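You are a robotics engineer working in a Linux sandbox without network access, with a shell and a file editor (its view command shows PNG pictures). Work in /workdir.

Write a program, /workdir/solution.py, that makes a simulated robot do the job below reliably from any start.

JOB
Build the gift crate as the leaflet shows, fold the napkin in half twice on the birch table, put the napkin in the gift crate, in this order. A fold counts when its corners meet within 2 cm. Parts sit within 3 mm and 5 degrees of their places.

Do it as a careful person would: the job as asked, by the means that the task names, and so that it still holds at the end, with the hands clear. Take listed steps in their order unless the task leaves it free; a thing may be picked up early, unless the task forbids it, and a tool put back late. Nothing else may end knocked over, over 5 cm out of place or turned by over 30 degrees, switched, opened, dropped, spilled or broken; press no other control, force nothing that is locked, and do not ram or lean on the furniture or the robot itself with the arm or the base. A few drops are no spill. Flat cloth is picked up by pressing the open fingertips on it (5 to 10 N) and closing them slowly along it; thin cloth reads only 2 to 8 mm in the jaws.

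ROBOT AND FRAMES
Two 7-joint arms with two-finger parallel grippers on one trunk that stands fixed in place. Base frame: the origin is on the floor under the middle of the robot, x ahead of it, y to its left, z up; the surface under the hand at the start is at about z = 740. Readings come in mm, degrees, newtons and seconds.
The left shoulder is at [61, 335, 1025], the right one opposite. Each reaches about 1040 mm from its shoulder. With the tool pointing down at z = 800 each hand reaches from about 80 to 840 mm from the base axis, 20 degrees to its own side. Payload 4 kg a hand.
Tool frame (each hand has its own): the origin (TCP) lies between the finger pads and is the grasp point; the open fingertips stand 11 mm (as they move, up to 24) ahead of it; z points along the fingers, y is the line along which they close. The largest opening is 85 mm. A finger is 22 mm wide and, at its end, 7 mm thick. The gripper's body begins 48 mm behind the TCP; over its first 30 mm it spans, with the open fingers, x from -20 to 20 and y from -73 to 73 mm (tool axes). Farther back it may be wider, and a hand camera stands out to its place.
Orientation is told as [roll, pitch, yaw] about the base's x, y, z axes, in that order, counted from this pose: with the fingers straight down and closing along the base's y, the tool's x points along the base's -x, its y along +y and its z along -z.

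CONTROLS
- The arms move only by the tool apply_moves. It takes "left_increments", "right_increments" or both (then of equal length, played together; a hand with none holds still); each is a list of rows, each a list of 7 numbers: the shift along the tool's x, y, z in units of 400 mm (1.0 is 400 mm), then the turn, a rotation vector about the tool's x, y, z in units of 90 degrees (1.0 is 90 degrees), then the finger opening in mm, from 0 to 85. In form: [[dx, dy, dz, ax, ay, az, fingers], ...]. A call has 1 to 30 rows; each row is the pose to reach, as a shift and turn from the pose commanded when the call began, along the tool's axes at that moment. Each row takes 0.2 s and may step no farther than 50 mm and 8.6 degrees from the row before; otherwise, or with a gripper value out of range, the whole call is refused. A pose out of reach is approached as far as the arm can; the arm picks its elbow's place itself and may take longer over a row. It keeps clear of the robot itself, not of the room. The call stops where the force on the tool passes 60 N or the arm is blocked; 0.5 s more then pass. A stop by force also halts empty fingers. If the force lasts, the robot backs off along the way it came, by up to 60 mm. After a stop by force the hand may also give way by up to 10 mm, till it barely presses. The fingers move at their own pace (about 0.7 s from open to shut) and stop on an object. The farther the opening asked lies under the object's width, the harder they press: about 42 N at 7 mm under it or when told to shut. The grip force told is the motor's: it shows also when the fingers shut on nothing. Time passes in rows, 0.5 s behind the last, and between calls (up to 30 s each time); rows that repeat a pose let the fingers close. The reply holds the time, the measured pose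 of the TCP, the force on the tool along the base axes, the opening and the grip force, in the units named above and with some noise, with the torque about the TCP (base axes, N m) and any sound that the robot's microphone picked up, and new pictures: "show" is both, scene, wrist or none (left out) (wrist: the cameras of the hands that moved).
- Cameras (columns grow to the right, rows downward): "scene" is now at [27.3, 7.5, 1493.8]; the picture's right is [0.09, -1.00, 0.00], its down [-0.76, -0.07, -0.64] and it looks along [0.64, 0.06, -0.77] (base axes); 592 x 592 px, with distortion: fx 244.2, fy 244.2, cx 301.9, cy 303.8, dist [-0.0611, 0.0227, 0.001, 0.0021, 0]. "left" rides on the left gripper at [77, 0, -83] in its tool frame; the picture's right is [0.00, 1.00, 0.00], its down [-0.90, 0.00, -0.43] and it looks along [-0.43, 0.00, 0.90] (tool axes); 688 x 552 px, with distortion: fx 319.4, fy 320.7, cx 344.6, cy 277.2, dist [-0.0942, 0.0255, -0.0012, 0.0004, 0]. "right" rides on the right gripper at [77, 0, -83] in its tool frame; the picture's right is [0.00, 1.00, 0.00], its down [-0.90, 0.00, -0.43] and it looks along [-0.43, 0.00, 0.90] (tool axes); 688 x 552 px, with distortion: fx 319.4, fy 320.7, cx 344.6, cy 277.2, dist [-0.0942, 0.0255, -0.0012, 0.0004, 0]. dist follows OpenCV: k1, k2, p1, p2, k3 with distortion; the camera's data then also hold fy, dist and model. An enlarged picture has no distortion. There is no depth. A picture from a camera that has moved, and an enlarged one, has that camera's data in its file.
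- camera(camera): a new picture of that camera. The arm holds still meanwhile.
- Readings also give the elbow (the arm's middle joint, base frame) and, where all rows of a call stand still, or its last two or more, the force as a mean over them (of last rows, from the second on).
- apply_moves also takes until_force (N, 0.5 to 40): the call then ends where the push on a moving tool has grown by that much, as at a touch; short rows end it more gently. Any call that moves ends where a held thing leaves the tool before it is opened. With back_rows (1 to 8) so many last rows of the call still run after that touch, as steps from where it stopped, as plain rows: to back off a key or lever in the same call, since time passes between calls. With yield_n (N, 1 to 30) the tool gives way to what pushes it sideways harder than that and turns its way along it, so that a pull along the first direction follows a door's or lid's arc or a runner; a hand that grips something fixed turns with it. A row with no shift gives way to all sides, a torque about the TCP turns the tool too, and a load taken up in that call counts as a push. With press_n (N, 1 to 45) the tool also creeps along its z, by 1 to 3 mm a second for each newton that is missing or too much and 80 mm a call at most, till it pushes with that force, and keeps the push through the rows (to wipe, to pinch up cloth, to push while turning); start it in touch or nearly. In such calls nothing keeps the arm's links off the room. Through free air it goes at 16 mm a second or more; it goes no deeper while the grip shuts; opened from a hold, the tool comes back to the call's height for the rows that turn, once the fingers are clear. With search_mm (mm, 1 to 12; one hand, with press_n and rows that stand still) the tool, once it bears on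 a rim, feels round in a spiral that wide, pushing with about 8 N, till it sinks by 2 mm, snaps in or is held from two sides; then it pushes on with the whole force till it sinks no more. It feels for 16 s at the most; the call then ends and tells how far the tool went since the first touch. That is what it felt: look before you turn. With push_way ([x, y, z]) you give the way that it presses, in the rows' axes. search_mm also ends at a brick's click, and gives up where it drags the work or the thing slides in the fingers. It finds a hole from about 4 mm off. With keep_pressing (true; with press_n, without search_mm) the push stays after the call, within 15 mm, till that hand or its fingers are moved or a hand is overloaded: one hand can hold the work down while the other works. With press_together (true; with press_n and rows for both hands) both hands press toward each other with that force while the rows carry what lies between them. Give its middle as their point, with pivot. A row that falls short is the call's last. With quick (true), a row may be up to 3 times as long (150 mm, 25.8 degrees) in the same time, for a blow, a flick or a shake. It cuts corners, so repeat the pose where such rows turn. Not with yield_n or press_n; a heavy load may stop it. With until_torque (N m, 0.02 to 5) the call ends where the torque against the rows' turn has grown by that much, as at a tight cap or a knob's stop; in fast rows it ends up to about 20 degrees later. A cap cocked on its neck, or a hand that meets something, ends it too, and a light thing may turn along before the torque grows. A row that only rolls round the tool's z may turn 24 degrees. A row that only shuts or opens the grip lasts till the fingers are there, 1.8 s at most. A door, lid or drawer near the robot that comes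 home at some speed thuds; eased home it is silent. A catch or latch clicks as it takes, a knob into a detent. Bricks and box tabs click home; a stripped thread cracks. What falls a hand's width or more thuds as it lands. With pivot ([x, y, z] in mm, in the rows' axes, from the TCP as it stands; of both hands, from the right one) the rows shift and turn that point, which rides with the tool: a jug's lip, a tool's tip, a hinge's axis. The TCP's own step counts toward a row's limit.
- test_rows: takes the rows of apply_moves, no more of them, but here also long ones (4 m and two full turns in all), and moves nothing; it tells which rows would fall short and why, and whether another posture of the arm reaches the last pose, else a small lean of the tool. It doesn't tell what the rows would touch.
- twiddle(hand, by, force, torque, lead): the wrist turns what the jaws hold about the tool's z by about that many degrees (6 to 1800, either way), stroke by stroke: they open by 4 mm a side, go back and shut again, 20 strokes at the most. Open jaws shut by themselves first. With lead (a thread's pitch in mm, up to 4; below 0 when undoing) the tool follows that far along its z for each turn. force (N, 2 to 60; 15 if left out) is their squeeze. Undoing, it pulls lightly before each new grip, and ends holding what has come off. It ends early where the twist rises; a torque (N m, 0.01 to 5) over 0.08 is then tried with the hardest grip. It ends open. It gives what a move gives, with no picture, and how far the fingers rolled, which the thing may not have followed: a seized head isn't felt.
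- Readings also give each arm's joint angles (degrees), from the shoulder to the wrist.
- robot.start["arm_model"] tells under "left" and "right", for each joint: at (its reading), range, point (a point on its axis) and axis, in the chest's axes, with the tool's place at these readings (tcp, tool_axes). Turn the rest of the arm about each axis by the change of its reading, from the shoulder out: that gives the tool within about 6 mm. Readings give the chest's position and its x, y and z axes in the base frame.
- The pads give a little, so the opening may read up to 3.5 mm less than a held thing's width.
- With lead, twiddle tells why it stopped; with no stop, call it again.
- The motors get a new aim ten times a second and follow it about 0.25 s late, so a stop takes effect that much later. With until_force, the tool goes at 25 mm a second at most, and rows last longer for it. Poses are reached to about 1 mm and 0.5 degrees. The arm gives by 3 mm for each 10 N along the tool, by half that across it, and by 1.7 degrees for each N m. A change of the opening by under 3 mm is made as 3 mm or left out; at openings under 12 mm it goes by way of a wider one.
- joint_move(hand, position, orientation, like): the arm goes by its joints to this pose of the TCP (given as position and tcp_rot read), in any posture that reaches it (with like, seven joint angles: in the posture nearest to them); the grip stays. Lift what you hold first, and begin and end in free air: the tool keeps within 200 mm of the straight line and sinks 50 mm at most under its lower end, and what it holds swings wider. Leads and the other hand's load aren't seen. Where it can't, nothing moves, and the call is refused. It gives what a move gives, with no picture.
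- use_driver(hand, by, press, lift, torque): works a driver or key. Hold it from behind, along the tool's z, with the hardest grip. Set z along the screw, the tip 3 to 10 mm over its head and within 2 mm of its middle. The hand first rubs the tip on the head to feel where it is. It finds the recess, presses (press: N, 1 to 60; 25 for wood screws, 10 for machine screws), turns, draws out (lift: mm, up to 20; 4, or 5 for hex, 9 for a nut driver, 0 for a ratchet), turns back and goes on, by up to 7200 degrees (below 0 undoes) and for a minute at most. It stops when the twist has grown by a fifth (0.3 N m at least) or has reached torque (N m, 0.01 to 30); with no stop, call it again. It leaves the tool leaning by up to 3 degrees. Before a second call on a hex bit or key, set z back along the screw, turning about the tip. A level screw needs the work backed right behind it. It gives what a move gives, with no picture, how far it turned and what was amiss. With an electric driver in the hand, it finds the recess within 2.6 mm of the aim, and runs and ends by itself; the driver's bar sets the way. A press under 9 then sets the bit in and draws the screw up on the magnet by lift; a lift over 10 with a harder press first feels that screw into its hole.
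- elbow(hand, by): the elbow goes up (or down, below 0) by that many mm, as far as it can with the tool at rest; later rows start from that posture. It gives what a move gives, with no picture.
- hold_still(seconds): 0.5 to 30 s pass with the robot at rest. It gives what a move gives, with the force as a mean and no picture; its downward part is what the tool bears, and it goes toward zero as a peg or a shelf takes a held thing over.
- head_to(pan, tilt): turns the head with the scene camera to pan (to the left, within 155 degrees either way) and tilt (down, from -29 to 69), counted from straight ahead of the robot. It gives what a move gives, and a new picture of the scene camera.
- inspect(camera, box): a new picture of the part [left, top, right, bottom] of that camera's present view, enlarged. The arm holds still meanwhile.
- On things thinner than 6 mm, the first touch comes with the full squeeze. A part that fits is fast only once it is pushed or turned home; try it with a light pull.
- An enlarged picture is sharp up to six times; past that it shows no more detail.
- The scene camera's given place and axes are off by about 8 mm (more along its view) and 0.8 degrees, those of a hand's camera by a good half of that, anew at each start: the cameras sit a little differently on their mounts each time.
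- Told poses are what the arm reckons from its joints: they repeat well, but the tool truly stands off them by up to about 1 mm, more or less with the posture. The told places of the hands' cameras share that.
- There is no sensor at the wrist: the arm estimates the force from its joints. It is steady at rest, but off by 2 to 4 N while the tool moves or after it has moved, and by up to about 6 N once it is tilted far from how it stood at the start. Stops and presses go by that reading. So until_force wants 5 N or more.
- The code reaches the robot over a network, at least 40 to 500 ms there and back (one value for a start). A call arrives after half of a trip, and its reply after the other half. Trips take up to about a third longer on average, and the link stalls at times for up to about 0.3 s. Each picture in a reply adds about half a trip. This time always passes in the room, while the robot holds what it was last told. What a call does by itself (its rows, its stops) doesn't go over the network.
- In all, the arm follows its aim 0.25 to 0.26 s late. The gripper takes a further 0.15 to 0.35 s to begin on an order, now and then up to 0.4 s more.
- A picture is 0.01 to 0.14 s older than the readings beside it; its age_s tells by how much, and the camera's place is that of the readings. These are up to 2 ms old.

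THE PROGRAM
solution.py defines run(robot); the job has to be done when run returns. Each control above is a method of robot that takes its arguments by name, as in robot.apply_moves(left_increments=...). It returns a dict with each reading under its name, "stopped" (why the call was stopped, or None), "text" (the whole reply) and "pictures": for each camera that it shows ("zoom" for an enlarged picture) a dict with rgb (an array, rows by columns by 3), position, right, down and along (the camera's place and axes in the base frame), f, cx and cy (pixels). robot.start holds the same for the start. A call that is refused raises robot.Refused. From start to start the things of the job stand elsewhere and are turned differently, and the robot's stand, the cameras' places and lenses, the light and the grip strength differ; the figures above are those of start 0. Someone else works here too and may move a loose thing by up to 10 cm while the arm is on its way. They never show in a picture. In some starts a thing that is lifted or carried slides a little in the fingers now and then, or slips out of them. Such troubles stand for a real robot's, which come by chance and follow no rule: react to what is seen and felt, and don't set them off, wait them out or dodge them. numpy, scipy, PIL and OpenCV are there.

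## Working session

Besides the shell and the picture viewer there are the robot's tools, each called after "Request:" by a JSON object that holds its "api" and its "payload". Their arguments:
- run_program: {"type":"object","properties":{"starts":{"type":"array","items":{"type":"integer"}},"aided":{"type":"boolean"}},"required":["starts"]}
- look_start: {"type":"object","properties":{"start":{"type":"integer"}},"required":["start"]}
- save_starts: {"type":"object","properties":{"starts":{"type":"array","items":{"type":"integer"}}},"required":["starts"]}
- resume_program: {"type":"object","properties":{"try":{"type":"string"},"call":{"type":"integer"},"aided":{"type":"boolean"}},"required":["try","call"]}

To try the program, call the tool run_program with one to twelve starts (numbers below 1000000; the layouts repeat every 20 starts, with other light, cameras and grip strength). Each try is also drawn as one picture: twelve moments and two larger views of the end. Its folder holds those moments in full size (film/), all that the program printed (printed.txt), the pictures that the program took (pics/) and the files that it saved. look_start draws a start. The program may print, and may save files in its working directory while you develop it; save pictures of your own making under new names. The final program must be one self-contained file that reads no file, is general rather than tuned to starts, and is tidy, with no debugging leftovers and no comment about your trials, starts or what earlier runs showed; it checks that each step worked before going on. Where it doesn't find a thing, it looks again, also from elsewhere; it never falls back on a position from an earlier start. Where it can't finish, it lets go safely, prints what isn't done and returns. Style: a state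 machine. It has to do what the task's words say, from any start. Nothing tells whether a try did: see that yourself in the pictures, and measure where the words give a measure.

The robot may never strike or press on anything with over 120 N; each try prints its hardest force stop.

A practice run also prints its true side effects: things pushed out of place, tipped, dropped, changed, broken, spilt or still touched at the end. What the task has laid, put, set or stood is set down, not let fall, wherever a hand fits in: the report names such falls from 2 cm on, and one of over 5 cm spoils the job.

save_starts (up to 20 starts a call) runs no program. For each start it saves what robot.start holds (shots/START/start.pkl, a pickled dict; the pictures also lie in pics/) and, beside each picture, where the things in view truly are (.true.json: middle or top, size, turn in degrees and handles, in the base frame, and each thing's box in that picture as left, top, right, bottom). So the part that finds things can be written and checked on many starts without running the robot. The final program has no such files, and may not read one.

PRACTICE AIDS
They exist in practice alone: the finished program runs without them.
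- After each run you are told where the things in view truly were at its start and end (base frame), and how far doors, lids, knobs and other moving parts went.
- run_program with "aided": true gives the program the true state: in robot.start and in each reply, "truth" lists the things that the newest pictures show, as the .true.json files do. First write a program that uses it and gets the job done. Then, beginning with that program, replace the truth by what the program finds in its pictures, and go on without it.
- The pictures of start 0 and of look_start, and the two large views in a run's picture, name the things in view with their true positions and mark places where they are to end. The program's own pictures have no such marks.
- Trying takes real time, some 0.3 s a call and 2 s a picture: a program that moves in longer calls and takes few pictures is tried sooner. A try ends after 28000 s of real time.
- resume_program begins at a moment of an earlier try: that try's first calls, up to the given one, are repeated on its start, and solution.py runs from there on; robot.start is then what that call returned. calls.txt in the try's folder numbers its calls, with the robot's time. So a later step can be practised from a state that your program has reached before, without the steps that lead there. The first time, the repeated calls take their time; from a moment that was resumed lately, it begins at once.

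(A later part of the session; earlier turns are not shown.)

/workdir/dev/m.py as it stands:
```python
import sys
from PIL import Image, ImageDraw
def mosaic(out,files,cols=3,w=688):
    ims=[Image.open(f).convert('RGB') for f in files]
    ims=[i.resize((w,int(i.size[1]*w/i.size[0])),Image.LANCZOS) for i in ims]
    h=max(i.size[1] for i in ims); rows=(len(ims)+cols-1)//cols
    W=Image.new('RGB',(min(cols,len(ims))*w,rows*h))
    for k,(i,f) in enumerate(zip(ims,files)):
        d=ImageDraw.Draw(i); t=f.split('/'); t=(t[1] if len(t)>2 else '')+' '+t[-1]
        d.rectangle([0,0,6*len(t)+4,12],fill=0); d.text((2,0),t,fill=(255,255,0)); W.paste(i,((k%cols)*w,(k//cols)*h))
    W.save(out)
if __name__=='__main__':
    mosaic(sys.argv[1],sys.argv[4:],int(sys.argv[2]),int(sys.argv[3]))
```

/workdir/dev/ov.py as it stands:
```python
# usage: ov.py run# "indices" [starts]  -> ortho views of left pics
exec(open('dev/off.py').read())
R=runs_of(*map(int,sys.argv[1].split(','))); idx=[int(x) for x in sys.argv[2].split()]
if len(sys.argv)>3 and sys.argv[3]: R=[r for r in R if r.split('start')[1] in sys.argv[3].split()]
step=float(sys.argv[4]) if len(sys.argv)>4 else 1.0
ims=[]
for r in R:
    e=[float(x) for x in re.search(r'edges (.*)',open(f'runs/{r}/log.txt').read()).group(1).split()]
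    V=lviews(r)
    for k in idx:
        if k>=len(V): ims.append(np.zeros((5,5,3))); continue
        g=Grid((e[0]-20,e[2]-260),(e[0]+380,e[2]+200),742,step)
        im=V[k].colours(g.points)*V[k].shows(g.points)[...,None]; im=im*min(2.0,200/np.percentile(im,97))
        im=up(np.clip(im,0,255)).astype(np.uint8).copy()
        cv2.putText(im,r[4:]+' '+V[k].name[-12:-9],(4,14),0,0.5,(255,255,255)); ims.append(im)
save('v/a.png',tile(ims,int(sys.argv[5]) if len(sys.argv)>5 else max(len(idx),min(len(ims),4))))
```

Request:
{"api": "run_program", "payload": {"starts": [121,123,104,105,126,132,135,138], "aided": true}}

```text
start 121: the program ran to its end; ended at 371 s after 177 calls; force stops 0; side effects: none; picture: runs/083_start121/film.png
truly, at the start (base frame, mm): gift crate middle [400.0, -20.0, 770.0], turned -73.0 degrees; purple slat middle [218.0, -189.0, 744.0], turned -89.0 degrees; purple slat middle [284.0, -320.0, 752.0], turned -90.0 degrees; orange slat middle [461.0, -318.0, 752.0], turned -90.0 degrees; orange slat middle [497.0, -320.0, 752.0], turned -90.0 degrees; purple slat middle [319.0, -322.0, 752.0], turned -90.0 degrees; purple slat middle [355.0, -318.0, 752.0], turned -90.0 degrees; orange slat middle [636.0, -317.0, 744.0], turned -90.0 degrees; orange slat middle [568.0, -318.0, 752.0], turned -90.0 degrees; purple slat middle [390.0, -320.0, 752.0], turned -90.0 degrees; purple slat middle [426.0, -322.0, 752.0], turned -90.0 degrees; napkin middle [614.0, 462.0, 759.0], its own corners [[556.0, 567.0, 745.0], [519.0, 389.0, 756.0], [669.0, 353.0, 745.0], [712.0, 530.0, 745.0]], 30% lying open; birch table top [498.0, 100.0, 740.0], turned -90.0 degrees; gift crate top [400.0, -20.0, 751.0], turned -73.0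 degrees; crate leaflet middle [669.0, 36.0, 873.0], turned -91.0 degrees; slat board middle [408.0, -320.0, 744.0], turned -90.0 degrees
truly, at the end (base frame, mm): gift crate middle [400.0, -20.0, 770.0], turned -73.0 degrees; purple slat middle [218.0, -189.0, 744.0], turned -89.0 degrees; purple slat middle [284.0, -320.0, 752.0], turned -90.0 degrees; orange slat middle [461.0, -318.0, 752.0], turned -90.0 degrees; orange slat middle [497.0, -320.0, 752.0], turned -90.0 degrees; purple slat middle [319.0, -322.0, 752.0], turned -90.0 degrees; purple slat middle [355.0, -318.0, 752.0], turned -90.0 degrees; orange slat middle [636.0, -317.0, 744.0], turned -90.0 degrees; orange slat middle [568.0, -318.0, 752.0], turned -90.0 degrees; purple slat middle [390.0, -320.0, 752.0], turned -90.0 degrees; purple slat middle [426.0, -322.0, 752.0], turned -90.0 degrees; napkin middle [400.0, 317.0, 742.0], its own corners [[329.0, 476.0, 742.0], [318.0, 163.0, 741.0], [326.0, 159.0, 741.0], [323.0, 475.0, 741.0]], 50% lying open; birch table top [498.0, 100.0, 740.0], turned -90.0 degrees; gift crate top [400.0, -20.0, 751.0], turned -73.0 degrees; napkin tray middle [615.0, 461.0, 748.0], turned -101.0 degrees; crate leaflet middle [669.0, 36.0, 873.0], turned -91.0 degrees

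start 123: the program ran to its end; ended at 450 s after 206 calls; force stops 0; side effects: none; picture: runs/083_start123/film.png
truly, at the start (base frame, mm): gift crate middle [391.0, -134.0, 770.0], turned -84.0 degrees; purple slat middle [248.0, -418.0, 752.0], turned -90.0 degrees; purple slat middle [284.0, -420.0, 752.0], turned -90.0 degrees; orange slat middle [461.0, -418.0, 752.0], turned -90.0 degrees; orange slat middle [497.0, -420.0, 752.0], turned -90.0 degrees; purple slat middle [319.0, -422.0, 752.0], turned -90.0 degrees; purple slat middle [355.0, -418.0, 752.0], turned -90.0 degrees; orange slat middle [532.0, -422.0, 752.0], turned -90.0 degrees; orange slat middle [685.0, -449.0, 744.0], turned -71.0 degrees; purple slat middle [390.0, -420.0, 752.0], turned -90.0 degrees; purple slat middle [426.0, -422.0, 752.0], turned -90.0 degrees; napkin middle [671.0, 365.0, 759.0], its own corners [[601.0, 463.0, 745.0], [585.0, 281.0, 756.0], [739.0, 264.0, 745.0], [760.0, 444.0, 745.0]], 30% lying open; birch table top [498.0, 0.0, 740.0], turned -90.0 degrees; gift crate top [391.0, -134.0, 751.0], turned -84.0 degrees; crate leaflet middle [649.0, -48.0, 873.0], turned -90.0 degrees; slat board middle [408.0, -420.0, 744.0], turned -90.0 degrees
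truly, at the end (base frame, mm): gift crate middle [391.0, -134.0, 770.0], turned -84.0 degrees; purple slat middle [248.0, -418.0, 752.0], turned -90.0 degrees; purple slat middle [284.0, -420.0, 752.0], turned -90.0 degrees; orange slat middle [461.0, -418.0, 752.0], turned -90.0 degrees; orange slat middle [497.0, -420.0, 752.0], turned -90.0 degrees; purple slat middle [319.0, -422.0, 752.0], turned -90.0 degrees; purple slat middle [355.0, -418.0, 752.0], turned -90.0 degrees; purple slat middle [390.0, -420.0, 752.0], turned -90.0 degrees; purple slat middle [426.0, -422.0, 752.0], turned -90.0 degrees; napkin middle [401.0, 244.0, 743.0], its own corners [[315.0, 179.0, 741.0], [323.0, 166.0, 743.0], [328.0, 166.0, 742.0], [324.0, 166.0, 741.0]], 26% lying open; birch table top [498.0, 0.0, 740.0], turned -90.0 degrees; gift crate top [391.0, -134.0, 751.0], turned -84.0 degrees; crate leaflet middle [649.0, -48.0, 873.0], turned -90.0 degrees

start 104: the program ran to its end; ended at 378 s after 177 calls; force stops 0; side effects: none; picture: runs/083_start104/film.png
truly, at the start (base frame, mm): gift crate middle [381.0, -111.0, 770.0], turned -106.0 degrees; purple slat middle [248.0, -418.0, 752.0], turned -90.0 degrees; purple slat middle [284.0, -420.0, 752.0], turned -90.0 degrees; orange slat middle [461.0, -418.0, 752.0], turned -90.0 degrees; orange slat middle [497.0, -420.0, 752.0], turned -90.0 degrees; purple slat middle [319.0, -422.0, 752.0], turned -90.0 degrees; purple slat middle [355.0, -418.0, 752.0], turned -90.0 degrees; orange slat middle [532.0, -422.0, 752.0], turned -90.0 degrees; orange slat middle [673.0, -349.0, 749.0], turned -20.0 degrees; purple slat middle [390.0, -420.0, 752.0], turned -90.0 degrees; purple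 slat middle [426.0, -422.0, 752.0], turned -90.0 degrees; napkin middle [589.0, 286.0, 759.0], its own corners [[514.0, 380.0, 745.0], [508.0, 198.0, 756.0], [662.0, 189.0, 745.0], [674.0, 370.0, 745.0]], 30% lying open; birch table top [498.0, 0.0, 740.0], turned -90.0 degrees; gift crate top [381.0, -111.0, 751.0], turned -106.0 degrees; slat board middle [408.0, -420.0, 744.0], turned -90.0 degrees; crate leaflet middle [676.0, -49.0, 873.0], turned -89.0 degrees
truly, at the end (base frame, mm): gift crate middle [381.0, -111.0, 770.0], turned -106.0 degrees; purple slat middle [248.0, -418.0, 752.0], turned -90.0 degrees; purple slat middle [284.0, -420.0, 752.0], turned -90.0 degrees; orange slat middle [461.0, -418.0, 752.0], turned -90.0 degrees; orange slat middle [497.0, -420.0, 752.0], turned -90.0 degrees; purple slat middle [319.0, -422.0, 752.0], turned -90.0 degrees; purple slat middle [355.0, -418.0, 752.0], turned -90.0 degrees; orange slat middle [532.0, -422.0, 752.0], turned -90.0 degrees; orange slat middle [673.0, -349.0, 749.0], turned -20.0 degrees; purple slat middle [390.0, -420.0, 752.0], turned -90.0 degrees; purple slat middle [426.0, -422.0, 752.0], turned -90.0 degrees; napkin middle [408.0, 237.0, 744.0], its own corners [[333.0, 378.0, 745.0], [367.0, 70.0, 741.0], [364.0, 117.0, 743.0], [333.0, 408.0, 742.0]], 50% lying open; birch table top [498.0, 0.0, 740.0], turned -90.0 degrees; gift crate top [381.0, -111.0, 751.0], turned -106.0 degrees; napkin tray middle [606.0, 281.0, 748.0], turned -84.0 degrees; crate leaflet middle [676.0, -49.0, 873.0], turned -89.0 degrees

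start 105: the program ran to its end; ended at 104 s after 43 calls; force stops 1, the hardest at 67 N; side effects: none; picture: runs/083_start105/film.png
truly, at the start (base frame, mm): gift crate middle [404.0, -109.0, 770.0], turned -85.0 degrees; purple slat middle [240.0, -425.0, 752.0], turned -89.0 degrees; purple slat middle [276.0, -426.0, 752.0], turned -89.0 degrees; orange slat middle [453.0, -419.0, 752.0], turned -89.0 degrees; orange slat middle [514.0, -470.0, 752.0], turned -94.0 degrees; purple slat middle [312.0, -427.0, 752.0], turned -89.0 degrees; purple slat middle [347.0, -422.0, 752.0], turned -89.0 degrees; orange slat middle [696.0, -446.0, 744.0], turned -106.0 degrees; orange slat middle [560.0, -417.0, 752.0], turned -89.0 degrees; purple slat middle [382.0, -423.0, 752.0], turned -89.0 degrees; purple slat middle [418.0, -424.0, 752.0], turned -89.0 degrees; napkin middle [629.0, 319.0, 759.0], its own corners [[518.0, 365.0, 745.0], [600.0, 203.0, 756.0], [740.0, 269.0, 745.0], [662.0, 433.0, 745.0]], 30% lying open; birch table top [498.0, 0.0, 740.0], turned -90.0 degrees; gift crate top [404.0, -109.0, 751.0], turned -85.0 degrees; crate leaflet middle [654.0, -57.0, 873.0], turned -88.0 degrees; slat board middle [400.0, -423.0, 744.0], turned -89.0 degrees
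truly, at the end (base frame, mm): gift crate middle [404.0, -109.0, 770.0], turned -85.0 degrees; orange slat middle [453.0, -419.0, 752.0], turned -89.0 degrees; orange slat middle [514.0, -470.0, 752.0], turned -94.0 degrees; purple slat middle [347.0, -422.0, 752.0], turned -89.0 degrees; orange slat middle [696.0, -446.0, 744.0], turned -106.0 degrees; orange slat middle [560.0, -417.0, 752.0], turned -89.0 degrees; purple slat middle [382.0, -423.0, 752.0], turned -89.0 degrees; purple slat middle [418.0, -424.0, 752.0], turned -89.0 degrees; napkin middle [378.0, 314.0, 749.0], its own corners [[371.0, 368.0, 741.0], [207.0, 230.0, 741.0], [520.0, 199.0, 742.0], [526.0, 432.0, 741.0]], 62% lying open; gift crate top [404.0, -109.0, 751.0], turned -85.0 degrees; napkin tray middle [631.0, 319.0, 748.0], turned -62.0 degrees

start 126: the program ran to its end; ended at 435 s after 177 calls; force stops 0; side effects: none; picture: runs/083_start126/film.png
truly, at the start (base frame, mm): gift crate middle [388.0, -170.0, 770.0], turned -110.0 degrees; purple slat middle [224.0, -502.0, 744.0], turned 88.0 degrees; purple slat middle [284.0, -470.0, 752.0], turned -90.0 degrees; orange slat middle [461.0, -468.0, 752.0], turned -90.0 degrees; orange slat middle [497.0, -470.0, 752.0], turned -90.0 degrees; purple slat middle [319.0, -472.0, 752.0], turned -90.0 degrees; purple slat middle [355.0, -468.0, 752.0], turned -90.0 degrees; orange slat middle [532.0, -472.0, 752.0], turned -90.0 degrees; orange slat middle [700.0, -472.0, 744.0], turned 117.0 degrees; purple slat middle [390.0, -470.0, 752.0], turned -90.0 degrees; purple slat middle [426.0, -472.0, 752.0], turned -90.0 degrees; napkin middle [656.0, 244.0, 759.0], its own corners [[577.0, 334.0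, 745.0], [578.0, 152.0, 756.0], [732.0, 149.0, 745.0], [737.0, 330.0, 745.0]], 30% lying open; birch table top [498.0, -50.0, 740.0], turned -90.0 degrees; gift crate top [388.0, -170.0, 751.0], turned -110.0 degrees; crate leaflet middle [677.0, -93.0, 873.0], turned -89.0 degrees; slat board middle [408.0, -470.0, 744.0], turned -90.0 degrees
truly, at the end (base frame, mm): gift crate middle [388.0, -170.0, 770.0], turned -110.0 degrees; purple slat middle [224.0, -502.0, 744.0], turned 88.0 degrees; purple slat middle [284.0, -470.0, 752.0], turned -90.0 degrees; orange slat middle [461.0, -468.0, 752.0], turned -90.0 degrees; orange slat middle [497.0, -470.0, 752.0], turned -90.0 degrees; purple slat middle [319.0, -472.0, 752.0], turned -90.0 degrees; purple slat middle [355.0, -468.0, 752.0], turned -90.0 degrees; orange slat middle [532.0, -472.0, 752.0], turned -90.0 degrees; orange slat middle [700.0, -472.0, 744.0], turned 117.0 degrees; purple slat middle [390.0, -470.0, 752.0], turned -90.0 degrees; purple slat middle [426.0, -472.0, 752.0], turned -90.0 degrees; napkin middle [398.0, 232.0, 742.0], its own corners [[324.0, 395.0, 744.0], [317.0, 80.0, 741.0], [321.0, 73.0, 741.0], [322.0, 389.0, 741.0]], 52% lying open; birch table top [498.0, -50.0, 740.0], turned -90.0 degrees; gift crate top [388.0, -170.0, 751.0], turned -110.0 degrees; napkin tray middle [657.0, 242.0, 748.0], turned -89.0 degrees; crate leaflet middle [677.0, -93.0, 873.0], turned -89.0 degrees

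start 132: the program ran to its end; ended at 392 s after 170 calls; force stops 0; side effects: none; picture: runs/083_start132/film.png
truly, at the start (base frame, mm): gift crate middle [473.0, -202.0, 770.0], turned -87.0 degrees; purple slat middle [287.0, -407.0, 752.0], turned -96.0 degrees; purple slat middle [334.0, -470.0, 752.0], turned -90.0 degrees; orange slat middle [762.0, -470.0, 744.0], turned 105.0 degrees; orange slat middle [547.0, -470.0, 752.0], turned -90.0 degrees; purple slat middle [369.0, -472.0, 752.0], turned -90.0 degrees; purple slat middle [405.0, -468.0, 752.0], turned -90.0 degrees; orange slat middle [582.0, -472.0, 752.0], turned -90.0 degrees; orange slat middle [618.0, -468.0, 752.0], turned -90.0 degrees; purple slat middle [440.0, -470.0, 752.0], turned -90.0 degrees; purple slat middle [476.0, -472.0, 752.0], turned -90.0 degrees; napkin middle [662.0, 291.0, 759.0], its own corners [[573.0, 372.0, 745.0], [594.0, 192.0, 756.0], [748.0, 205.0, 745.0], [733.0, 386.0, 745.0]], 30% lying open; birch table top [548.0, -50.0, 740.0], turned -90.0 degrees; gift crate top [473.0, -202.0, 751.0], turned -87.0 degrees; slat board middle [458.0, -470.0, 744.0], turned -90.0 degrees; crate leaflet middle [723.0, -96.0, 873.0], turned -92.0 degrees
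truly, at the end (base frame, mm): gift crate middle [473.0, -202.0, 770.0], turned -87.0 degrees; purple slat middle [287.0, -407.0, 752.0], turned -96.0 degrees; purple slat middle [334.0, -470.0, 752.0], turned -90.0 degrees; orange slat middle [762.0, -470.0, 744.0], turned 105.0 degrees; orange slat middle [547.0, -470.0, 752.0], turned -90.0 degrees; purple slat middle [369.0, -472.0, 752.0], turned -90.0 degrees; purple slat middle [405.0, -468.0, 752.0], turned -90.0 degrees; orange slat middle [582.0, -472.0, 752.0], turned -90.0 degrees; orange slat middle [618.0, -468.0, 752.0], turned -90.0 degrees; purple slat middle [440.0, -470.0, 752.0], turned -90.0 degrees; purple slat middle [476.0, -472.0, 752.0], turned -90.0 degrees; napkin middle [450.0, 231.0, 742.0], its own corners [[378.0, 395.0, 741.0], [367.0, 80.0, 741.0], [375.0, 75.0, 741.0], [374.0, 388.0, 741.0]], 51% lying open; birch table top [548.0, -50.0, 740.0], turned -90.0 degrees; gift crate top [473.0, -202.0, 751.0], turned -87.0 degrees; napkin tray middle [663.0, 290.0, 748.0], turned -83.0 degrees; crate leaflet middle [723.0, -96.0, 873.0], turned -92.0 degrees

start 135: the program ran to its end; ended at 488 s after 230 calls; force stops 0; side effects: none; picture: runs/083_start135/film.png
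truly, at the start (base frame, mm): gift crate middle [433.0, -24.0, 770.0], turned -86.0 degrees; purple slat middle [302.0, -312.0, 752.0], turned -93.0 degrees; purple slat middle [337.0, -316.0, 752.0], turned -93.0 degrees; orange slat middle [515.0, -322.0, 752.0], turned -93.0 degrees; orange slat middle [550.0, -326.0, 752.0], turned -93.0 degrees; purple slat middle [373.0, -320.0, 752.0], turned -93.0 degrees; purple slat middle [408.0, -317.0, 752.0], turned -93.0 degrees; orange slat middle [585.0, -330.0, 752.0], turned -93.0 degrees; orange slat middle [655.0, -403.0, 749.0], turned -78.0 degrees; purple slat middle [444.0, -321.0, 752.0], turned -93.0 degrees; purple slat middle [479.0, -325.0, 752.0], turned -93.0 degrees; napkin middle [700.0, 444.0, 759.0], its own corners [[596.0, 504.0, 745.0], [657.0, 332.0, 756.0], [804.0, 380.0, 745.0], [748.0, 552.0, 745.0]], 30% lying open; birch table top [548.0, 100.0, 740.0], turned -90.0 degrees; gift crate top [433.0, -24.0, 751.0], turned -86.0 degrees; slat board middle [461.0, -322.0, 744.0], turned -93.0 degrees; crate leaflet middle [726.0, 45.0, 873.0], turned -90.0 degrees
truly, at the end (base frame, mm): gift crate middle [369.0, -13.0, 770.0], turned -86.0 degrees; orange slat middle [515.0, -322.0, 752.0], turned -93.0 degrees; orange slat middle [550.0, -326.0, 752.0], turned -93.0 degrees; purple slat middle [373.0, -320.0, 752.0], turned -93.0 degrees; purple slat middle [408.0, -317.0, 752.0], turned -93.0 degrees; orange slat middle [585.0, -330.0, 752.0], turned -93.0 degrees; orange slat middle [655.0, -403.0, 749.0], turned -78.0 degrees; purple slat middle [444.0, -321.0, 752.0], turned -93.0 degrees; purple slat middle [479.0, -325.0, 752.0], turned -93.0 degrees; napkin middle [458.0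, 307.0, 745.0], its own corners [[388.0, 234.0, 741.0], [375.0, 237.0, 743.0], [383.0, 227.0, 741.0], [396.0, 227.0, 741.0]], 25% lying open; birch table top [548.0, 100.0, 740.0], turned -90.0 degrees; gift crate top [369.0, -13.0, 751.0], turned -86.0 degrees; napkin tray middle [702.0, 443.0, 748.0], turned -70.0 degrees; crate leaflet middle [726.0, 45.0, 873.0], turned -90.0 degrees

start 138: the program ran to its end; ended at 376 s after 170 calls; force stops 0; side effects: none; picture: runs/083_start138/film.png
truly, at the start (base frame, mm): gift crate middle [508.0, -194.0, 770.0], turned -94.0 degrees; purple slat middle [347.0, -391.0, 752.0], turned 92.0 degrees; purple slat middle [384.0, -470.0, 752.0], turned -90.0 degrees; orange slat middle [561.0, -468.0, 752.0], turned -90.0 degrees; orange slat middle [597.0, -470.0, 752.0], turned -90.0 degrees; purple slat middle [419.0, -472.0, 752.0], turned -90.0 degrees; purple slat middle [455.0, -468.0, 752.0], turned -90.0 degrees; orange slat middle [632.0, -472.0, 752.0], turned -90.0 degrees; orange slat middle [668.0, -468.0, 752.0], turned -90.0 degrees; purple slat middle [490.0, -470.0, 752.0], turned -90.0 degrees; purple slat middle [526.0, -472.0, 752.0], turned -90.0 degrees; napkin middle [756.0, 280.0, 759.0], its own corners [[660.0, 352.0, 745.0], [700.0, 174.0, 756.0], [851.0, 204.0, 745.0], [817.0, 382.0, 745.0]], 30% lying open; birch table top [598.0, -50.0, 740.0], turned -90.0 degrees; gift crate top [508.0, -194.0, 751.0], turned -94.0 degrees; slat board middle [508.0, -470.0, 744.0], turned -90.0 degrees; crate leaflet middle [766.0, -102.0, 873.0], turned -94.0 degrees
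truly, at the end (base frame, mm): gift crate middle [508.0, -194.0, 770.0], turned -94.0 degrees; purple slat middle [347.0, -391.0, 752.0], turned 92.0 degrees; purple slat middle [384.0, -470.0, 752.0], turned -90.0 degrees; orange slat middle [561.0, -468.0, 752.0], turned -90.0 degrees; orange slat middle [597.0, -470.0, 752.0], turned -90.0 degrees; purple slat middle [419.0, -472.0, 752.0], turned -90.0 degrees; purple slat middle [455.0, -468.0, 752.0], turned -90.0 degrees; orange slat middle [632.0, -472.0, 752.0], turned -90.0 degrees; orange slat middle [668.0, -468.0, 752.0], turned -90.0 degrees; purple slat middle [490.0, -470.0, 752.0], turned -90.0 degrees; purple slat middle [526.0, -472.0, 752.0], turned -90.0 degrees; napkin middle [500.0, 228.0, 742.0], its own corners [[424.0, 393.0, 744.0], [420.0, 82.0, 741.0], [426.0, 67.0, 741.0], [428.0, 386.0, 742.0]], 51% lying open; birch table top [598.0, -50.0, 740.0], turned -90.0 degrees; gift crate top [508.0, -194.0, 751.0], turned -94.0 degrees; napkin tray middle [758.0, 279.0, 748.0], turned -76.0 degrees; crate leaflet middle [766.0, -102.0, 873.0], turned -94.0 degrees
```

```bash
cd /workdir; bash dev/sh 83 "tray|survey|FOLDED|IN|TROUB|INTER|int|still|half|pinch \[" 140
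```

```text
## runs/083_start104
tray [590.74 280.72 756] -1.5 0.49300998279026587 cloth [ 6.5 -0.89 6] 1.9011722227031316 21917
survey 57932 27 [393 297 742] -11 290 213 T[348,395|221,206|533,190,749|572,364,745] d03=226 d12=313 all=385
survey 77695 51 [366 323 742] -3 284 280 T[238,495|208,184|505,196,769|531,457] d03=295 d12=299 all=423
survey 80575 57 [398 290 742] 1 279 295 T[237,454|243,147|541,149,762|544,459] d03=307 d12=299 all=434
still 19 0
pinch [1.7,2] T[252,458|262,140|537,148,754|533,458] d03=281 d12=275 all=421
FOLDED 1 T[333,378,745|367,70|364,117|333,408] d03=30 d12=47 all=340
survey 41758 26 [402 232 743] 5 151 308 T[333,378,745|367,70|364,117|333,408] d03=30 d12=47 all=340
half crease [468.96 222.86 743] upper [310.79 199.01 743] lower [319.3 199.74 743]
still 376 0
survey 41861 26 [402 232 743] 5 151 309 T[333,378,745|367,70|364,117|333,408] d03=30 d12=47 all=340
half crease [466.14 230.36 743] upper [310.3 206.49 743] lower [318.9 207.25 743]
still 434 0
survey 41794 26 [402 232 743] 5 151 309 T[333,378,745|367,70|364,117|333,408] d03=30 d12=47 all=340
half crease [469.01 223.02 743] upper [311.18 198.76 743] lower [319.81 199.53 743]
still 390 0
survey 41856 26 [402 232 743] 5 151 309 T[333,378,745|367,70|364,117|333,408] d03=30 d12=47 all=340
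half crease [468.85 223.18 743] upper [310.98 199.26 743] lower [319.6 200.02 743]
still 377 0
survey 41827 26 [402 232 743] 5 151 308 T[333,378,745|367,70|364,117|333,408] d03=30 d12=47 all=340
half crease [468.78 223.12 743] upper [310.91 199.04 743] lower [319.65 199.8 743]
still 383 0
survey 41780 26 [402 232 743] 5 151 308 T[333,378,745|367,70|364,117|333,408] d03=30 d12=47 all=340
half crease [466.46 230.47 743] upper [310.38 206.62 743] lower [318.72 207.35 743]
still 415 0
survey 41815 26 [402 232 743] 5 151 308 T[333,378,745|367,70|364,117|333,408] d03=30 d12=47 all=340
half crease [466.6 230.36 743] upper [310.27 206.57 743] lower [318.84 207.32 743]
still 440 0
survey 41819 26 [402 233 743] 5 151 309 T[333,378,745|367,70|364,117|333,408] d03=30 d12=47 all=340
half crease [466.31 230.56 743] upper [310.29 206.97 743] lower [318.85 207.72 743]
still 409 0
TROUBLE pinch_half keeps failing
## runs/083_start105
tray [630.76 320.04 756] 28.5 0.6048739109720502 cloth [ 1.59 -5.12 6] 1.3544782779862636 24773
survey 58657 28 [389 306 742] -6 292 224 T[371,368|207,230|520,199|526,432] d03=168 d12=315 all=378
INTERRUPTED stopped in row 1 left hand: the force on the tool passed its limit at 67 N the readings are from after the stop hand on the othe
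int ['stopped in row 1 left hand: the force on the tool passed its limit at 67 N the readings are from after the stop hand on the other arm;
int []
TROUBLE stopped
## runs/083_start121
tray [616 460.12 756] -12 0.7998078539257958 cloth [ 3.65 -3.94 6] 3.235352602938434 23872
survey 59080 29 [367 404 742] 3 271 224 T[270,510|226,274|530,345|525,505] d03=255 d12=312 all=378
survey 77544 49 [345 357 742] 5 280 286 T[233,498|209,184|513,285|499,503] d03=266 d12=320 all=431
survey 87679 60 [376 339 742] 0 294 304 T[238,496|210,191|526,189|526,504] d03=288 d12=316 all=445
still 0 0
pinch [1.9,1.9] T[232,505|227,187|513,188|513,506] d03=281 d12=286 all=428
FOLDED 1 T[329,476|318,163|326,159|323,475] d03=6 d12=9 all=317
survey 46839 32 [403 315 743] -1 158 307 T[329,476|318,163|326,159|323,475] d03=6 d12=9 all=317
half crease [478.1 319.05 743] upper [330.64 320.8 743] lower [318.61 320.99 743]
still 123 0
survey 46672 32 [403 315 743] -1 157 307 T[329,476|318,163|326,159|323,475] d03=6 d12=9 all=317
half crease [477.86 319.14 743] upper [330.58 320.94 743] lower [318.87 321.12 743]
still 177 0
survey 46755 32 [402 315 743] -1 158 307 T[329,476|318,163|326,159|323,475] d03=6 d12=9 all=317
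half crease [477.93 319 743] upper [330.36 320.94 743] lower [318.44 321.15 743]
still 259 0
survey 46865 32 [403 315 743] -1 157 307 T[329,476|318,163|326,159|323,475] d03=6 d12=9 all=317
half crease [478.1 319.2 743] upper [330.67 321.06 743] lower [318.61 321.25 743]
still 251 0
survey 46784 32 [403 315 743] -1 158 307 T[329,476|318,163|326,159|323,475] d03=6 d12=9 all=317
half crease [477.9 319.14 743] upper [330.74 320.92 743] lower [318.82 321.11 743]
still 261 0
survey 46856 32 [403 315 743] -1 158 307 T[329,476|318,163|326,159|323,475] d03=6 d12=9 all=317
half crease [478.2 319.15 743] upper [330.65 320.99 743] lower [318.72 321.18 743]
still 138 0
survey 46797 32 [402 315 743] -1 158 307 T[329,476|318,163|326,159|323,475] d03=6 d12=9 all=317
half crease [478.04 319.07 743] upper [330.48 320.87 743] lower [318.55 321.07 743]
still 200 0
survey 46841 32 [403 315 743] -1 157 307 T[329,476|318,163|326,159|323,475] d03=6 d12=9 all=317
half crease [477.97 319.08 743] upper [331 320.9 743] lower [319.38 321.09 743]
still 131 0
TROUBLE pinch_half keeps failing
## runs/083_start123
tray [673.37 362.68 756] -4.5 0.662789446966989 cloth [ 4.55 -4.5 6] 2.8529463928073424 22870
survey 61584 33 [383 331 742] -6 268 238 T[318,451|224,216|539,250|559,418] d03=243 d12=317 all=391
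survey 77977 53 [352 316 742] 6 282 286 T[244,451|218,144|524,236|497,471] d03=254 d12=320 all=430
survey 88667 64 [392 301 742] 1 302 301 T[226,460|226,149|542,150|539,468] d03=313 d12=316 all=447
still 0 0
pinch [2,2] T[242,467|243,147|530,148|525,469] d03=283 d12=287 all=430
FOLDED 1 T[329,397|322,79|330,74|328,390] d03=7 d12=9 all=323
survey 45002 32 [406 229 743] -2 155 302 T[329,397|322,79|330,74|328,390] d03=7 d12=9 all=323
half crease [479.99 232.31 743] upper [332.52 235.19 743] lower [323.52 235.44 743]
still 108 0
pinch [2.8,3.6] T[330,371|324,107|331,102|330,366] d03=5 d12=9 all=269
FOLDED 2 T[315,179|323,166|328,166|324,166] d03=16 d12=5 all=18
survey 21630 16 [407 239 745] -1 145 148 T[315,179|323,166|328,166|324,166] d03=16 d12=5 all=18
still 540 0
survey 21565 16 [408 239 745] -1 144 149 T[315,179|323,166|328,166|324,166] d03=16 d12=5 all=18
still 594 0
survey 21605 16 [407 239 745] -1 145 148 T[315,179|323,166|328,166|324,166] d03=16 d12=5 all=18
still 616 0
survey 21675 16 [407 239 745] -1 145 148 T[315,179|323,166|328,166|324,166] d03=16 d12=5 all=18
still 603 0
survey 21715 16 [407 239 745] -1 145 149 T[315,179|323,166|328,166|324,166] d03=16 d12=5 all=18
still 587 0
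survey 21611 16 [407 239 745] -1 145 148 T[315,179|323,166|328,166|324,166] d03=16 d12=5 all=18
still 550 0
survey 21547 16 [408 239 745] -1 145 148 T[315,179|323,166|328,166|324,166] d03=16 d12=5 all=18
still 557 0
survey 21712 16 [407 239 745] -1 145 148 T[315,179|323,166|328,166|324,166] d03=16 d12=5 all=18
still 581 0
TROUBLE pinch_quarter keeps failing
## runs/083_start126
tray [655.96 240.89 756] 0 0.7934027927262441 cloth [ 4.2 -4.64 6] 2.5553868919238365 23606
survey 63338 36 [390 260 742] -13 300 223 T[339,371|211,172|525,142|569,331,752] d03=234 d12=315 all=392
survey 80678 49 [366 276 742] -1 291 283 T[232,437|210,122|523,158|527,414] d03=296 d12=315 all=431
survey 89001 64 [390 256 742] -1 298 304 T[224,417|222,113|538,100|538,420] d03=314 d12=316 all=446
still 0 0
pinch [1.9,2.4] T[240,423|238,108|525,99|526,421] d03=286 d12=287 all=432
FOLDED 1 T[324,395|317,80|321,73|322,389] d03=7 d12=8 all=322
survey 47035 32 [398 230 743] -2 157 308 T[324,395|317,80|321,73|322,389] d03=7 d12=8 all=322
half crease [473.96 231.81 743] upper [329.39 237.09 743] lower [314.57 237.6 743]
still 503 0
survey 46931 32 [398 229 743] -2 157 308 T[324,395|317,80|321,73|322,389] d03=7 d12=8 all=322
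half crease [473.42 231.66 743] upper [329.26 236.96 743] lower [314.43 237.48 743]
still 507 0
survey 46961 32 [398 230 743] -2 157 308 T[324,395|317,80|321,73|322,389] d03=7 d12=8 all=322
half crease [473.3 231.9 743] upper [329.34 237.01 743] lower [314.69 237.5 743]
still 512 0
survey 47084 32 [398 229 743] -2 157 309 T[324,395|317,80|321,73|322,389] d03=7 d12=8 all=322
half crease [473.19 231.74 743] upper [329.37 237.01 743] lower [314.7 237.51 743]
still 474 0
survey 46995 32 [398 229 743] -2 157 308 T[324,395|317,80|321,73|322,389] d03=7 d12=8 all=322
half crease [473.43 231.53 743] upper [329.38 236.86 743] lower [314.44 237.38 743]
still 477 0
survey 46944 32 [398 229 743] -2 157 308 T[324,395|317,80|321,73|322,389] d03=7 d12=8 all=322
half crease [474.01 231.49 743] upper [329.44 236.8 743] lower [314.61 237.32 743]
still 535 0
survey 46893 32 [398 229 743] -2 157 308 T[324,395|317,80|321,73|322,389] d03=7 d12=8 all=322
half crease [473.51 231.85 743] upper [329.58 237.13 743] lower [314.51 237.64 743]
still 485 0
survey 46986 32 [398 229 743] -2 157 308 T[324,395|317,80|321,73|322,389] d03=7 d12=8 all=322
half crease [473.78 231.6 743] upper [329.42 236.9 743] lower [314.39 237.41 743]
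still 492 0
TROUBLE pinch_half keeps failing
## runs/083_start132
tray [663.62 289.4 756] 7.5 0.778507241180965 cloth [ 3.97 -5.08 6] 2.285260919641967 23488
survey 63344 33 [437 274 742] -5 294 230 T[376,381|275,160|590,183|608,368,745] d03=232 d12=316 all=393
survey 81536 57 [391 263 742] 7 291 291 T[288,395|254,94|565,172|529,429] d03=243 d12=321 all=433
survey 88636 63 [414 248 742] 1 304 300 T[290,398|251,99|566,99|562,416] d03=273 d12=315 all=444
still 0 0
pinch [2,2.8] T[267,414|266,96|554,98|547,418] d03=280 d12=288 all=427
FOLDED 1 T[378,395|367,80|375,75|374,388] d03=8 d12=9 all=320
survey 45575 32 [453 227 743] -2 157 305 T[378,395|367,80|375,75|374,388] d03=8 d12=9 all=320
half crease [527.43 229.89 743] upper [378.33 235.59 743] lower [368.44 235.97 743]
still 511 0
survey 45578 32 [452 227 743] -2 156 306 T[378,395|367,80|375,75|374,388] d03=8 d12=9 all=320
half crease [526.69 230.04 743] upper [378.3 235.67 743] lower [368.71 236.04 743]
still 413 0
survey 45461 32 [452 227 743] -2 156 305 T[378,395|367,80|375,75|374,388] d03=8 d12=9 all=320
half crease [526.71 229.9 743] upper [378.3 235.34 743] lower [368.71 235.69 743]
still 483 0
survey 45556 32 [452 227 743] -2 157 305 T[378,395|367,80|375,75|374,388] d03=8 d12=9 all=320
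half crease [527.02 229.89 743] upper [378.35 235.39 743] lower [368.63 235.75 743]
still 487 0
survey 45566 32 [452 227 743] -2 157 305 T[378,395|367,80|375,75|374,388] d03=8 d12=9 all=320
half crease [526.92 229.92 743] upper [377.97 235.49 743] lower [368.53 235.85 743]
still 524 0
survey 45579 32 [453 227 743] -2 156 305 T[378,395|367,80|375,75|374,388] d03=8 d12=9 all=320
half crease [526.8 230.05 743] upper [378.36 235.66 743] lower [368.41 236.04 743]
still 564 0
survey 45642 32 [452 227 743] -2 156 306 T[378,395|367,80|375,75|374,388] d03=8 d12=9 all=320
half crease [526.72 230.2 743] upper [378.25 235.79 743] lower [368.73 236.15 743]
still 489 0
survey 45487 32 [452 227 743] -2 156 305 T[378,395|367,80|375,75|374,388] d03=8 d12=9 all=320
half crease [527.01 229.77 743] upper [378.16 235.4 743] lower [368.62 235.76 743]
still 514 0
TROUBLE pinch_half keeps failing
## runs/083_start135
tray [703.34 434.53 756] 21 0.47688563551221574 cloth [ 6.09 -2.17 6] 2.6194737864771085 22072
survey 63243 40 [435 377 742] 2 294 226 T[339,496|284,246|597,300|592,494,758] d03=254 d12=318 all=396
survey 74929 48 [407 351 742] 4 284 273 T[276,499|263,187|573,268|568,495] d03=292 d12=320 all=433
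survey 85218 64 [441 329 742] 0 293 297 T[288,492|275,188|592,179,745|591,497] d03=303 d12=317 all=442
still 0 0
pinch [2.4,2] T[305,500|290,187|579,179|582,498] d03=277 d12=289 all=427
FOLDED 1 T[391,460|373,150|379,139|387,454] d03=7 d12=13 all=321
survey 43224 30 [454 289 743] -2 151 301 T[391,460|373,150|379,139|387,454] d03=7 d12=13 all=321
half crease [525.95 296.75 743] upper [384.08 297.54 743] lower [372.42 297.84 743]
still 125 1
survey 43299 31 [453 289 743] -1 151 301 T[391,460|373,150|379,139|387,454] d03=7 d12=13 all=321
half crease [525.67 296.66 743] upper [383.91 297.33 743] lower [372.64 297.61 743]
still 113 1
pinch [4.8,2.8] T[388,434|371,183|377,170|386,430] d03=5 d12=14 all=264
FOLDED 2 T[388,234|375,237|383,227|396,227] d03=11 d12=13 all=23
survey 21225 15 [457 299 745] -2 141 151 T[388,234|375,237|383,227|396,227] d03=11 d12=13 all=23
still 693 0
survey 21260 15 [457 299 745] -2 141 151 T[388,234|375,237|383,227|396,227] d03=11 d12=13 all=23
still 689 0
survey 21248 15 [457 299 745] -2 141 151 T[388,234|375,237|383,227|396,227] d03=11 d12=13 all=23
still 653 0
survey 21244 15 [457 299 745] -2 141 151 T[388,234|375,237|383,227|396,227] d03=11 d12=13 all=23
still 695 0
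survey 21244 16 [457 299 745] -2 142 151 T[388,234|375,237|383,227|396,227] d03=11 d12=13 all=23
still 664 0
survey 21277 16 [457 299 745] -2 141 151 T[388,234|375,237|383,227|396,227] d03=11 d12=13 all=23
still 679 0
survey 21300 16 [457 299 745] -2 141 151 T[388,234|375,237|383,227|396,227] d03=11 d12=13 all=23
still 680 0
survey 21277 15 [457 299 745] -2 141 151 T[388,234|375,237|383,227|396,227] d03=11 d12=13 all=23
still 672 0
TROUBLE pinch_quarter keeps failing
## runs/083_start138
tray [758.34 279.08 756] 13.5 0.7257666877337865 cloth [ 3 -4.3 6] 2.4399025463537445 24088
survey 66863 37 [484 274 742] -9 296 238 T[420,372|312,174|628,162|652,365,755] d03=233 d12=316 all=390
survey 79596 50 [469 272 742] -3 290 283 T[339,439|314,126|631,169|638,394] d03=302 d12=320 all=420
survey 90968 64 [491 259 742] -1 305 306 T[334,425|320,122|638,101|638,419] d03=304 d12=319 all=444
still 0 0
pinch [2,2.3] T[342,431|338,117|625,99|627,420] d03=285 d12=288 all=436
FOLDED 1 T[424,393|420,82|426,67|428,386] d03=8 d12=16 all=326
survey 47419 32 [504 226 743] -2 158 311 T[424,393|420,82|426,67|428,386] d03=8 d12=16 all=326
half crease [577.86 229.2 743] upper [429.69 235.01 743] lower [418.48 235.46 743]
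still 304 0
survey 47523 32 [504 226 743] -2 159 312 T[424,393|420,82|426,67|428,386] d03=8 d12=16 all=326
half crease [578.56 229.26 743] upper [429.89 235.1 743] lower [418.59 235.55 743]
still 259 0
survey 47326 32 [504 226 743] -2 159 311 T[424,393|420,82|426,67|428,386] d03=8 d12=16 all=326
half crease [577.72 229 743] upper [429.37 234.68 743] lower [417.74 235.14 743]
still 315 0
survey 47271 32 [504 226 743] -2 158 312 T[424,393|420,82|426,67|428,386] d03=8 d12=16 all=326
half crease [577.85 229.07 743] upper [429.46 234.84 743] lower [418.47 235.29 743]
still 256 0
survey 47391 32 [504 225 743] -2 158 311 T[424,393|420,82|426,67|428,386] d03=8 d12=16 all=326
half crease [577.73 229.02 743] upper [429.66 234.81 743] lower [418.75 235.25 743]
still 224 0
survey 47177 32 [504 226 743] -2 158 311 T[424,393|420,82|426,67|428,386] d03=8 d12=16 all=326
half crease [577.97 228.9 743] upper [429.66 234.68 743] lower [418.59 235.13 743]
still 354 0
survey 47520 32 [504 226 743] -2 158 312 T[424,393|420,82|426,67|428,386] d03=8 d12=16 all=326
half crease [578.05 229.24 743] upper [429.9 235.13 743] lower [418.58 235.6 743]
still 278 0
survey 47401 32 [504 225 743] -2 158 311 T[424,393|420,82|426,67|428,386] d03=8 d12=16 all=326
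half crease [578.15 229.17 743] upper [429.79 235 743] lower [418.67 235.45 743]
still 331 0
TROUBLE pinch_half keeps failing
```

```bash
cd /workdir; ls runs/083_start104/pics | grep left.png | tr '\n' ' '; ls runs/083_start105/pics | grep -E "(left|right).png" | tr '\n' ' '; bash dev/sh 83 "pinch at|hem|carried|dragged" 150 | sed -n 1,14p;  tail -8 runs/083_start105/calls.txt; tail -5 runs/083_start105/log.txt | cut -c1-400; rm -f v/a.png; python3 dev/ov.py 83 "8 9 10 11 12 13" "104" 1.1 3; cp v/a.png v/b.png; P=runs/083_start105/pics; Q=runs/083_start126/pics; python3 dev/m.py v/a.png 4 400 $(ls $P/*left.png | tail -2) $(ls $P/*right.png | tail -1) $(ls $Q/*left.png | tail -1)
```

```text
000_left.png 010_left.png 012_left.png 015_left.png 017_left.png 020_left.png 024_left.png 027_left.png 042_left.png 065_left.png 089_left.png 094_left.png 123_left.png 129_left.png 134_left.png 140_left.png 145_left.png 151_left.png 156_left.png 162_left.png 167_left.png 173_left.png 178_left.png 184_left.png 189_left.png 195_left.png 200_left.png 206_left.png 000_left.png 000_right.png 013_left.png 015_left.png 018_left.png 020_left.png 023_left.png 027_left.png 030_left.png 046_left.png 057_left.png 058_right.png ## runs/083_start104
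dragged [242,437|241,153]
dragged [525,435|525,155]
hem [1 0.02 0] -0.07007169723510742 0.0970773696899414
hem [-0.02 1 0] 0.08495521545410156 0.0018553733825683594
pinch at [393.6,427.1|361,161.6]
carried [378 295 926 83 283] [1.7,2] T[386,440,793|354,133,819|373,170,752|402,468,783] d03=34 d12=79 all=340
carried [192 230 925 90 283] [1.7,2] T[183,376,793|191,68,819|205,106,752|205,406,786] d03=38 d12=78 all=340
carried [469 230 746 90 283] [1.7,2] T[333,377,745|367,68|364,116|332,406] d03=29 d12=48 all=340
hem [-0.09 1 0] 0.011086463928222656 0.01919841766357422
pinch at [458,221.9|310.8,199]
hem [-0.09 1 0] 0.04263019561767578 0.019443035125732422
pinch at [455.2,229.4|310.3,206.5]
hem [-0.09 1 0] 0.014426231384277344 0.016592025756835938
36 95.5 s apply_moves
37 98.3 s apply_moves
38 100.0 s apply_moves
39 101.2 s apply_moves
40 102.1 s apply_moves
41 103.4 s apply_moves
42 103.7 s camera
43 104.0 s camera
t=103.4 left p=[263.4 289.  799.5] rot=[12.8, -9.6, 145.1] F=[17.8, 51.0, 4.8] w=0.0 q=[13, 28, 13, 136, -20, 34, 52] stop=stopped in row 1 (left hand): the force on the tool passed its limit at 67 N (the readings
t=101.2 right p=[227.6 240.6 793.9] rot=[0.4, 1.9, -89.9] F=[-3.0, -16.7, 3.5] w=0.0 q=[62, 54, -24, 74, 23, 55, 1] stop=None
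int ['stopped in row 1 (left hand): the force on the tool passed its limit at 67 N (the readings are from after the stop) (hand on the other arm); the commanded pose is now the measured one']
int []
TROUBLE stopped
```

View /workdir/v/b.png

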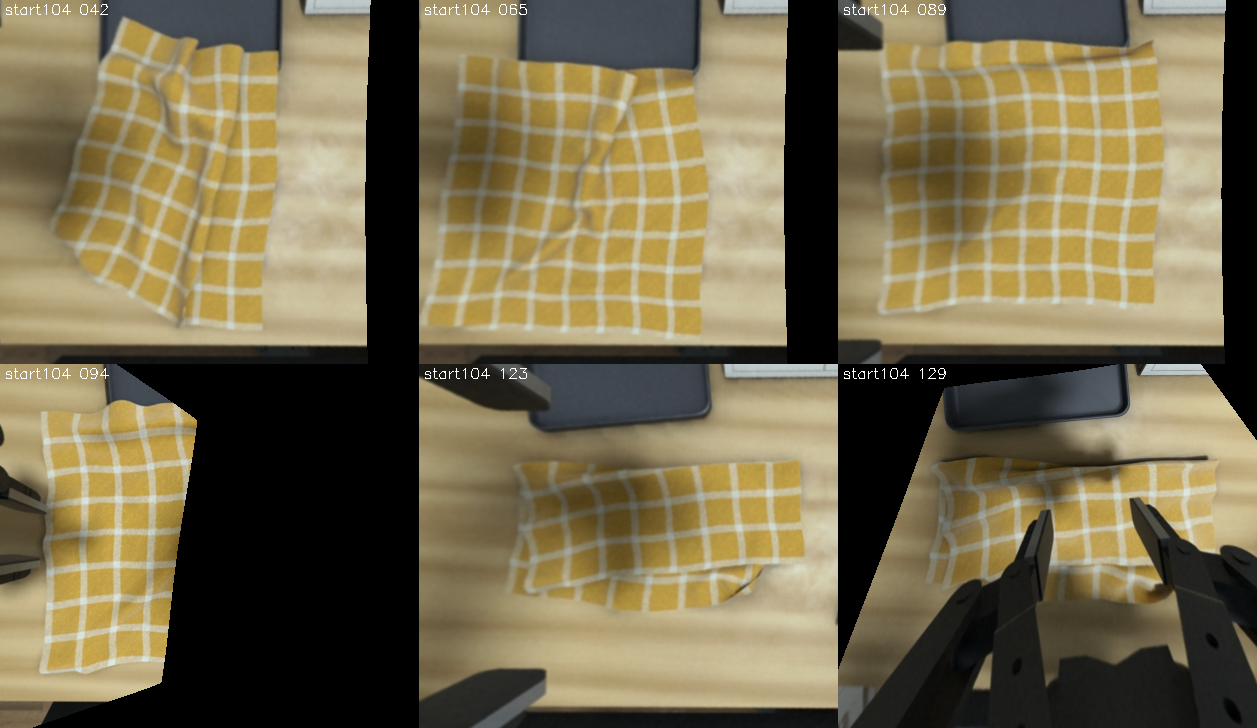

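View /workdir/v/a.png

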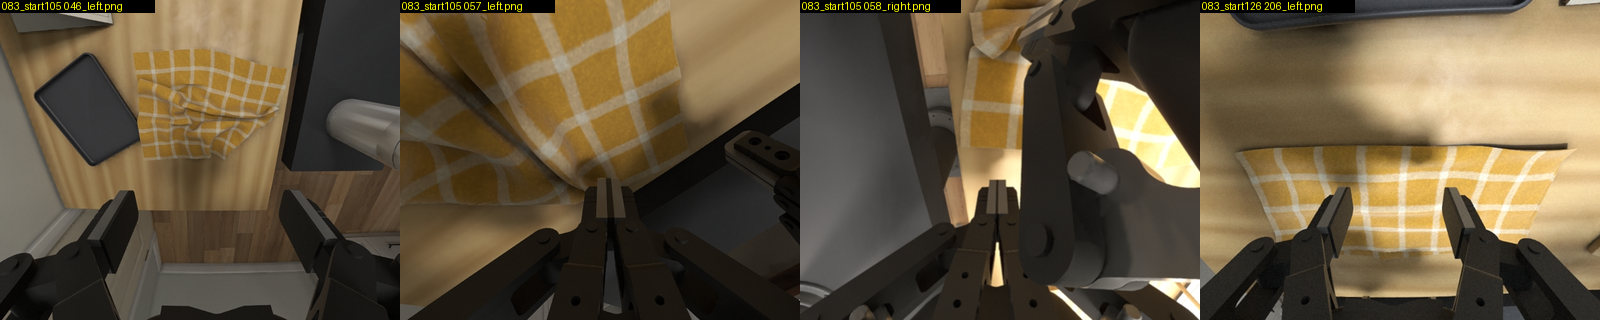

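```bash
cd /workdir; rm -f v/a.png; python3 dev/ov.py 83 "8" "" 1.2 4; cp v/a.png v/b.png;  python3 dev/ov.py 83 "9" "" 1.2 4
```

```text
(no output)
```

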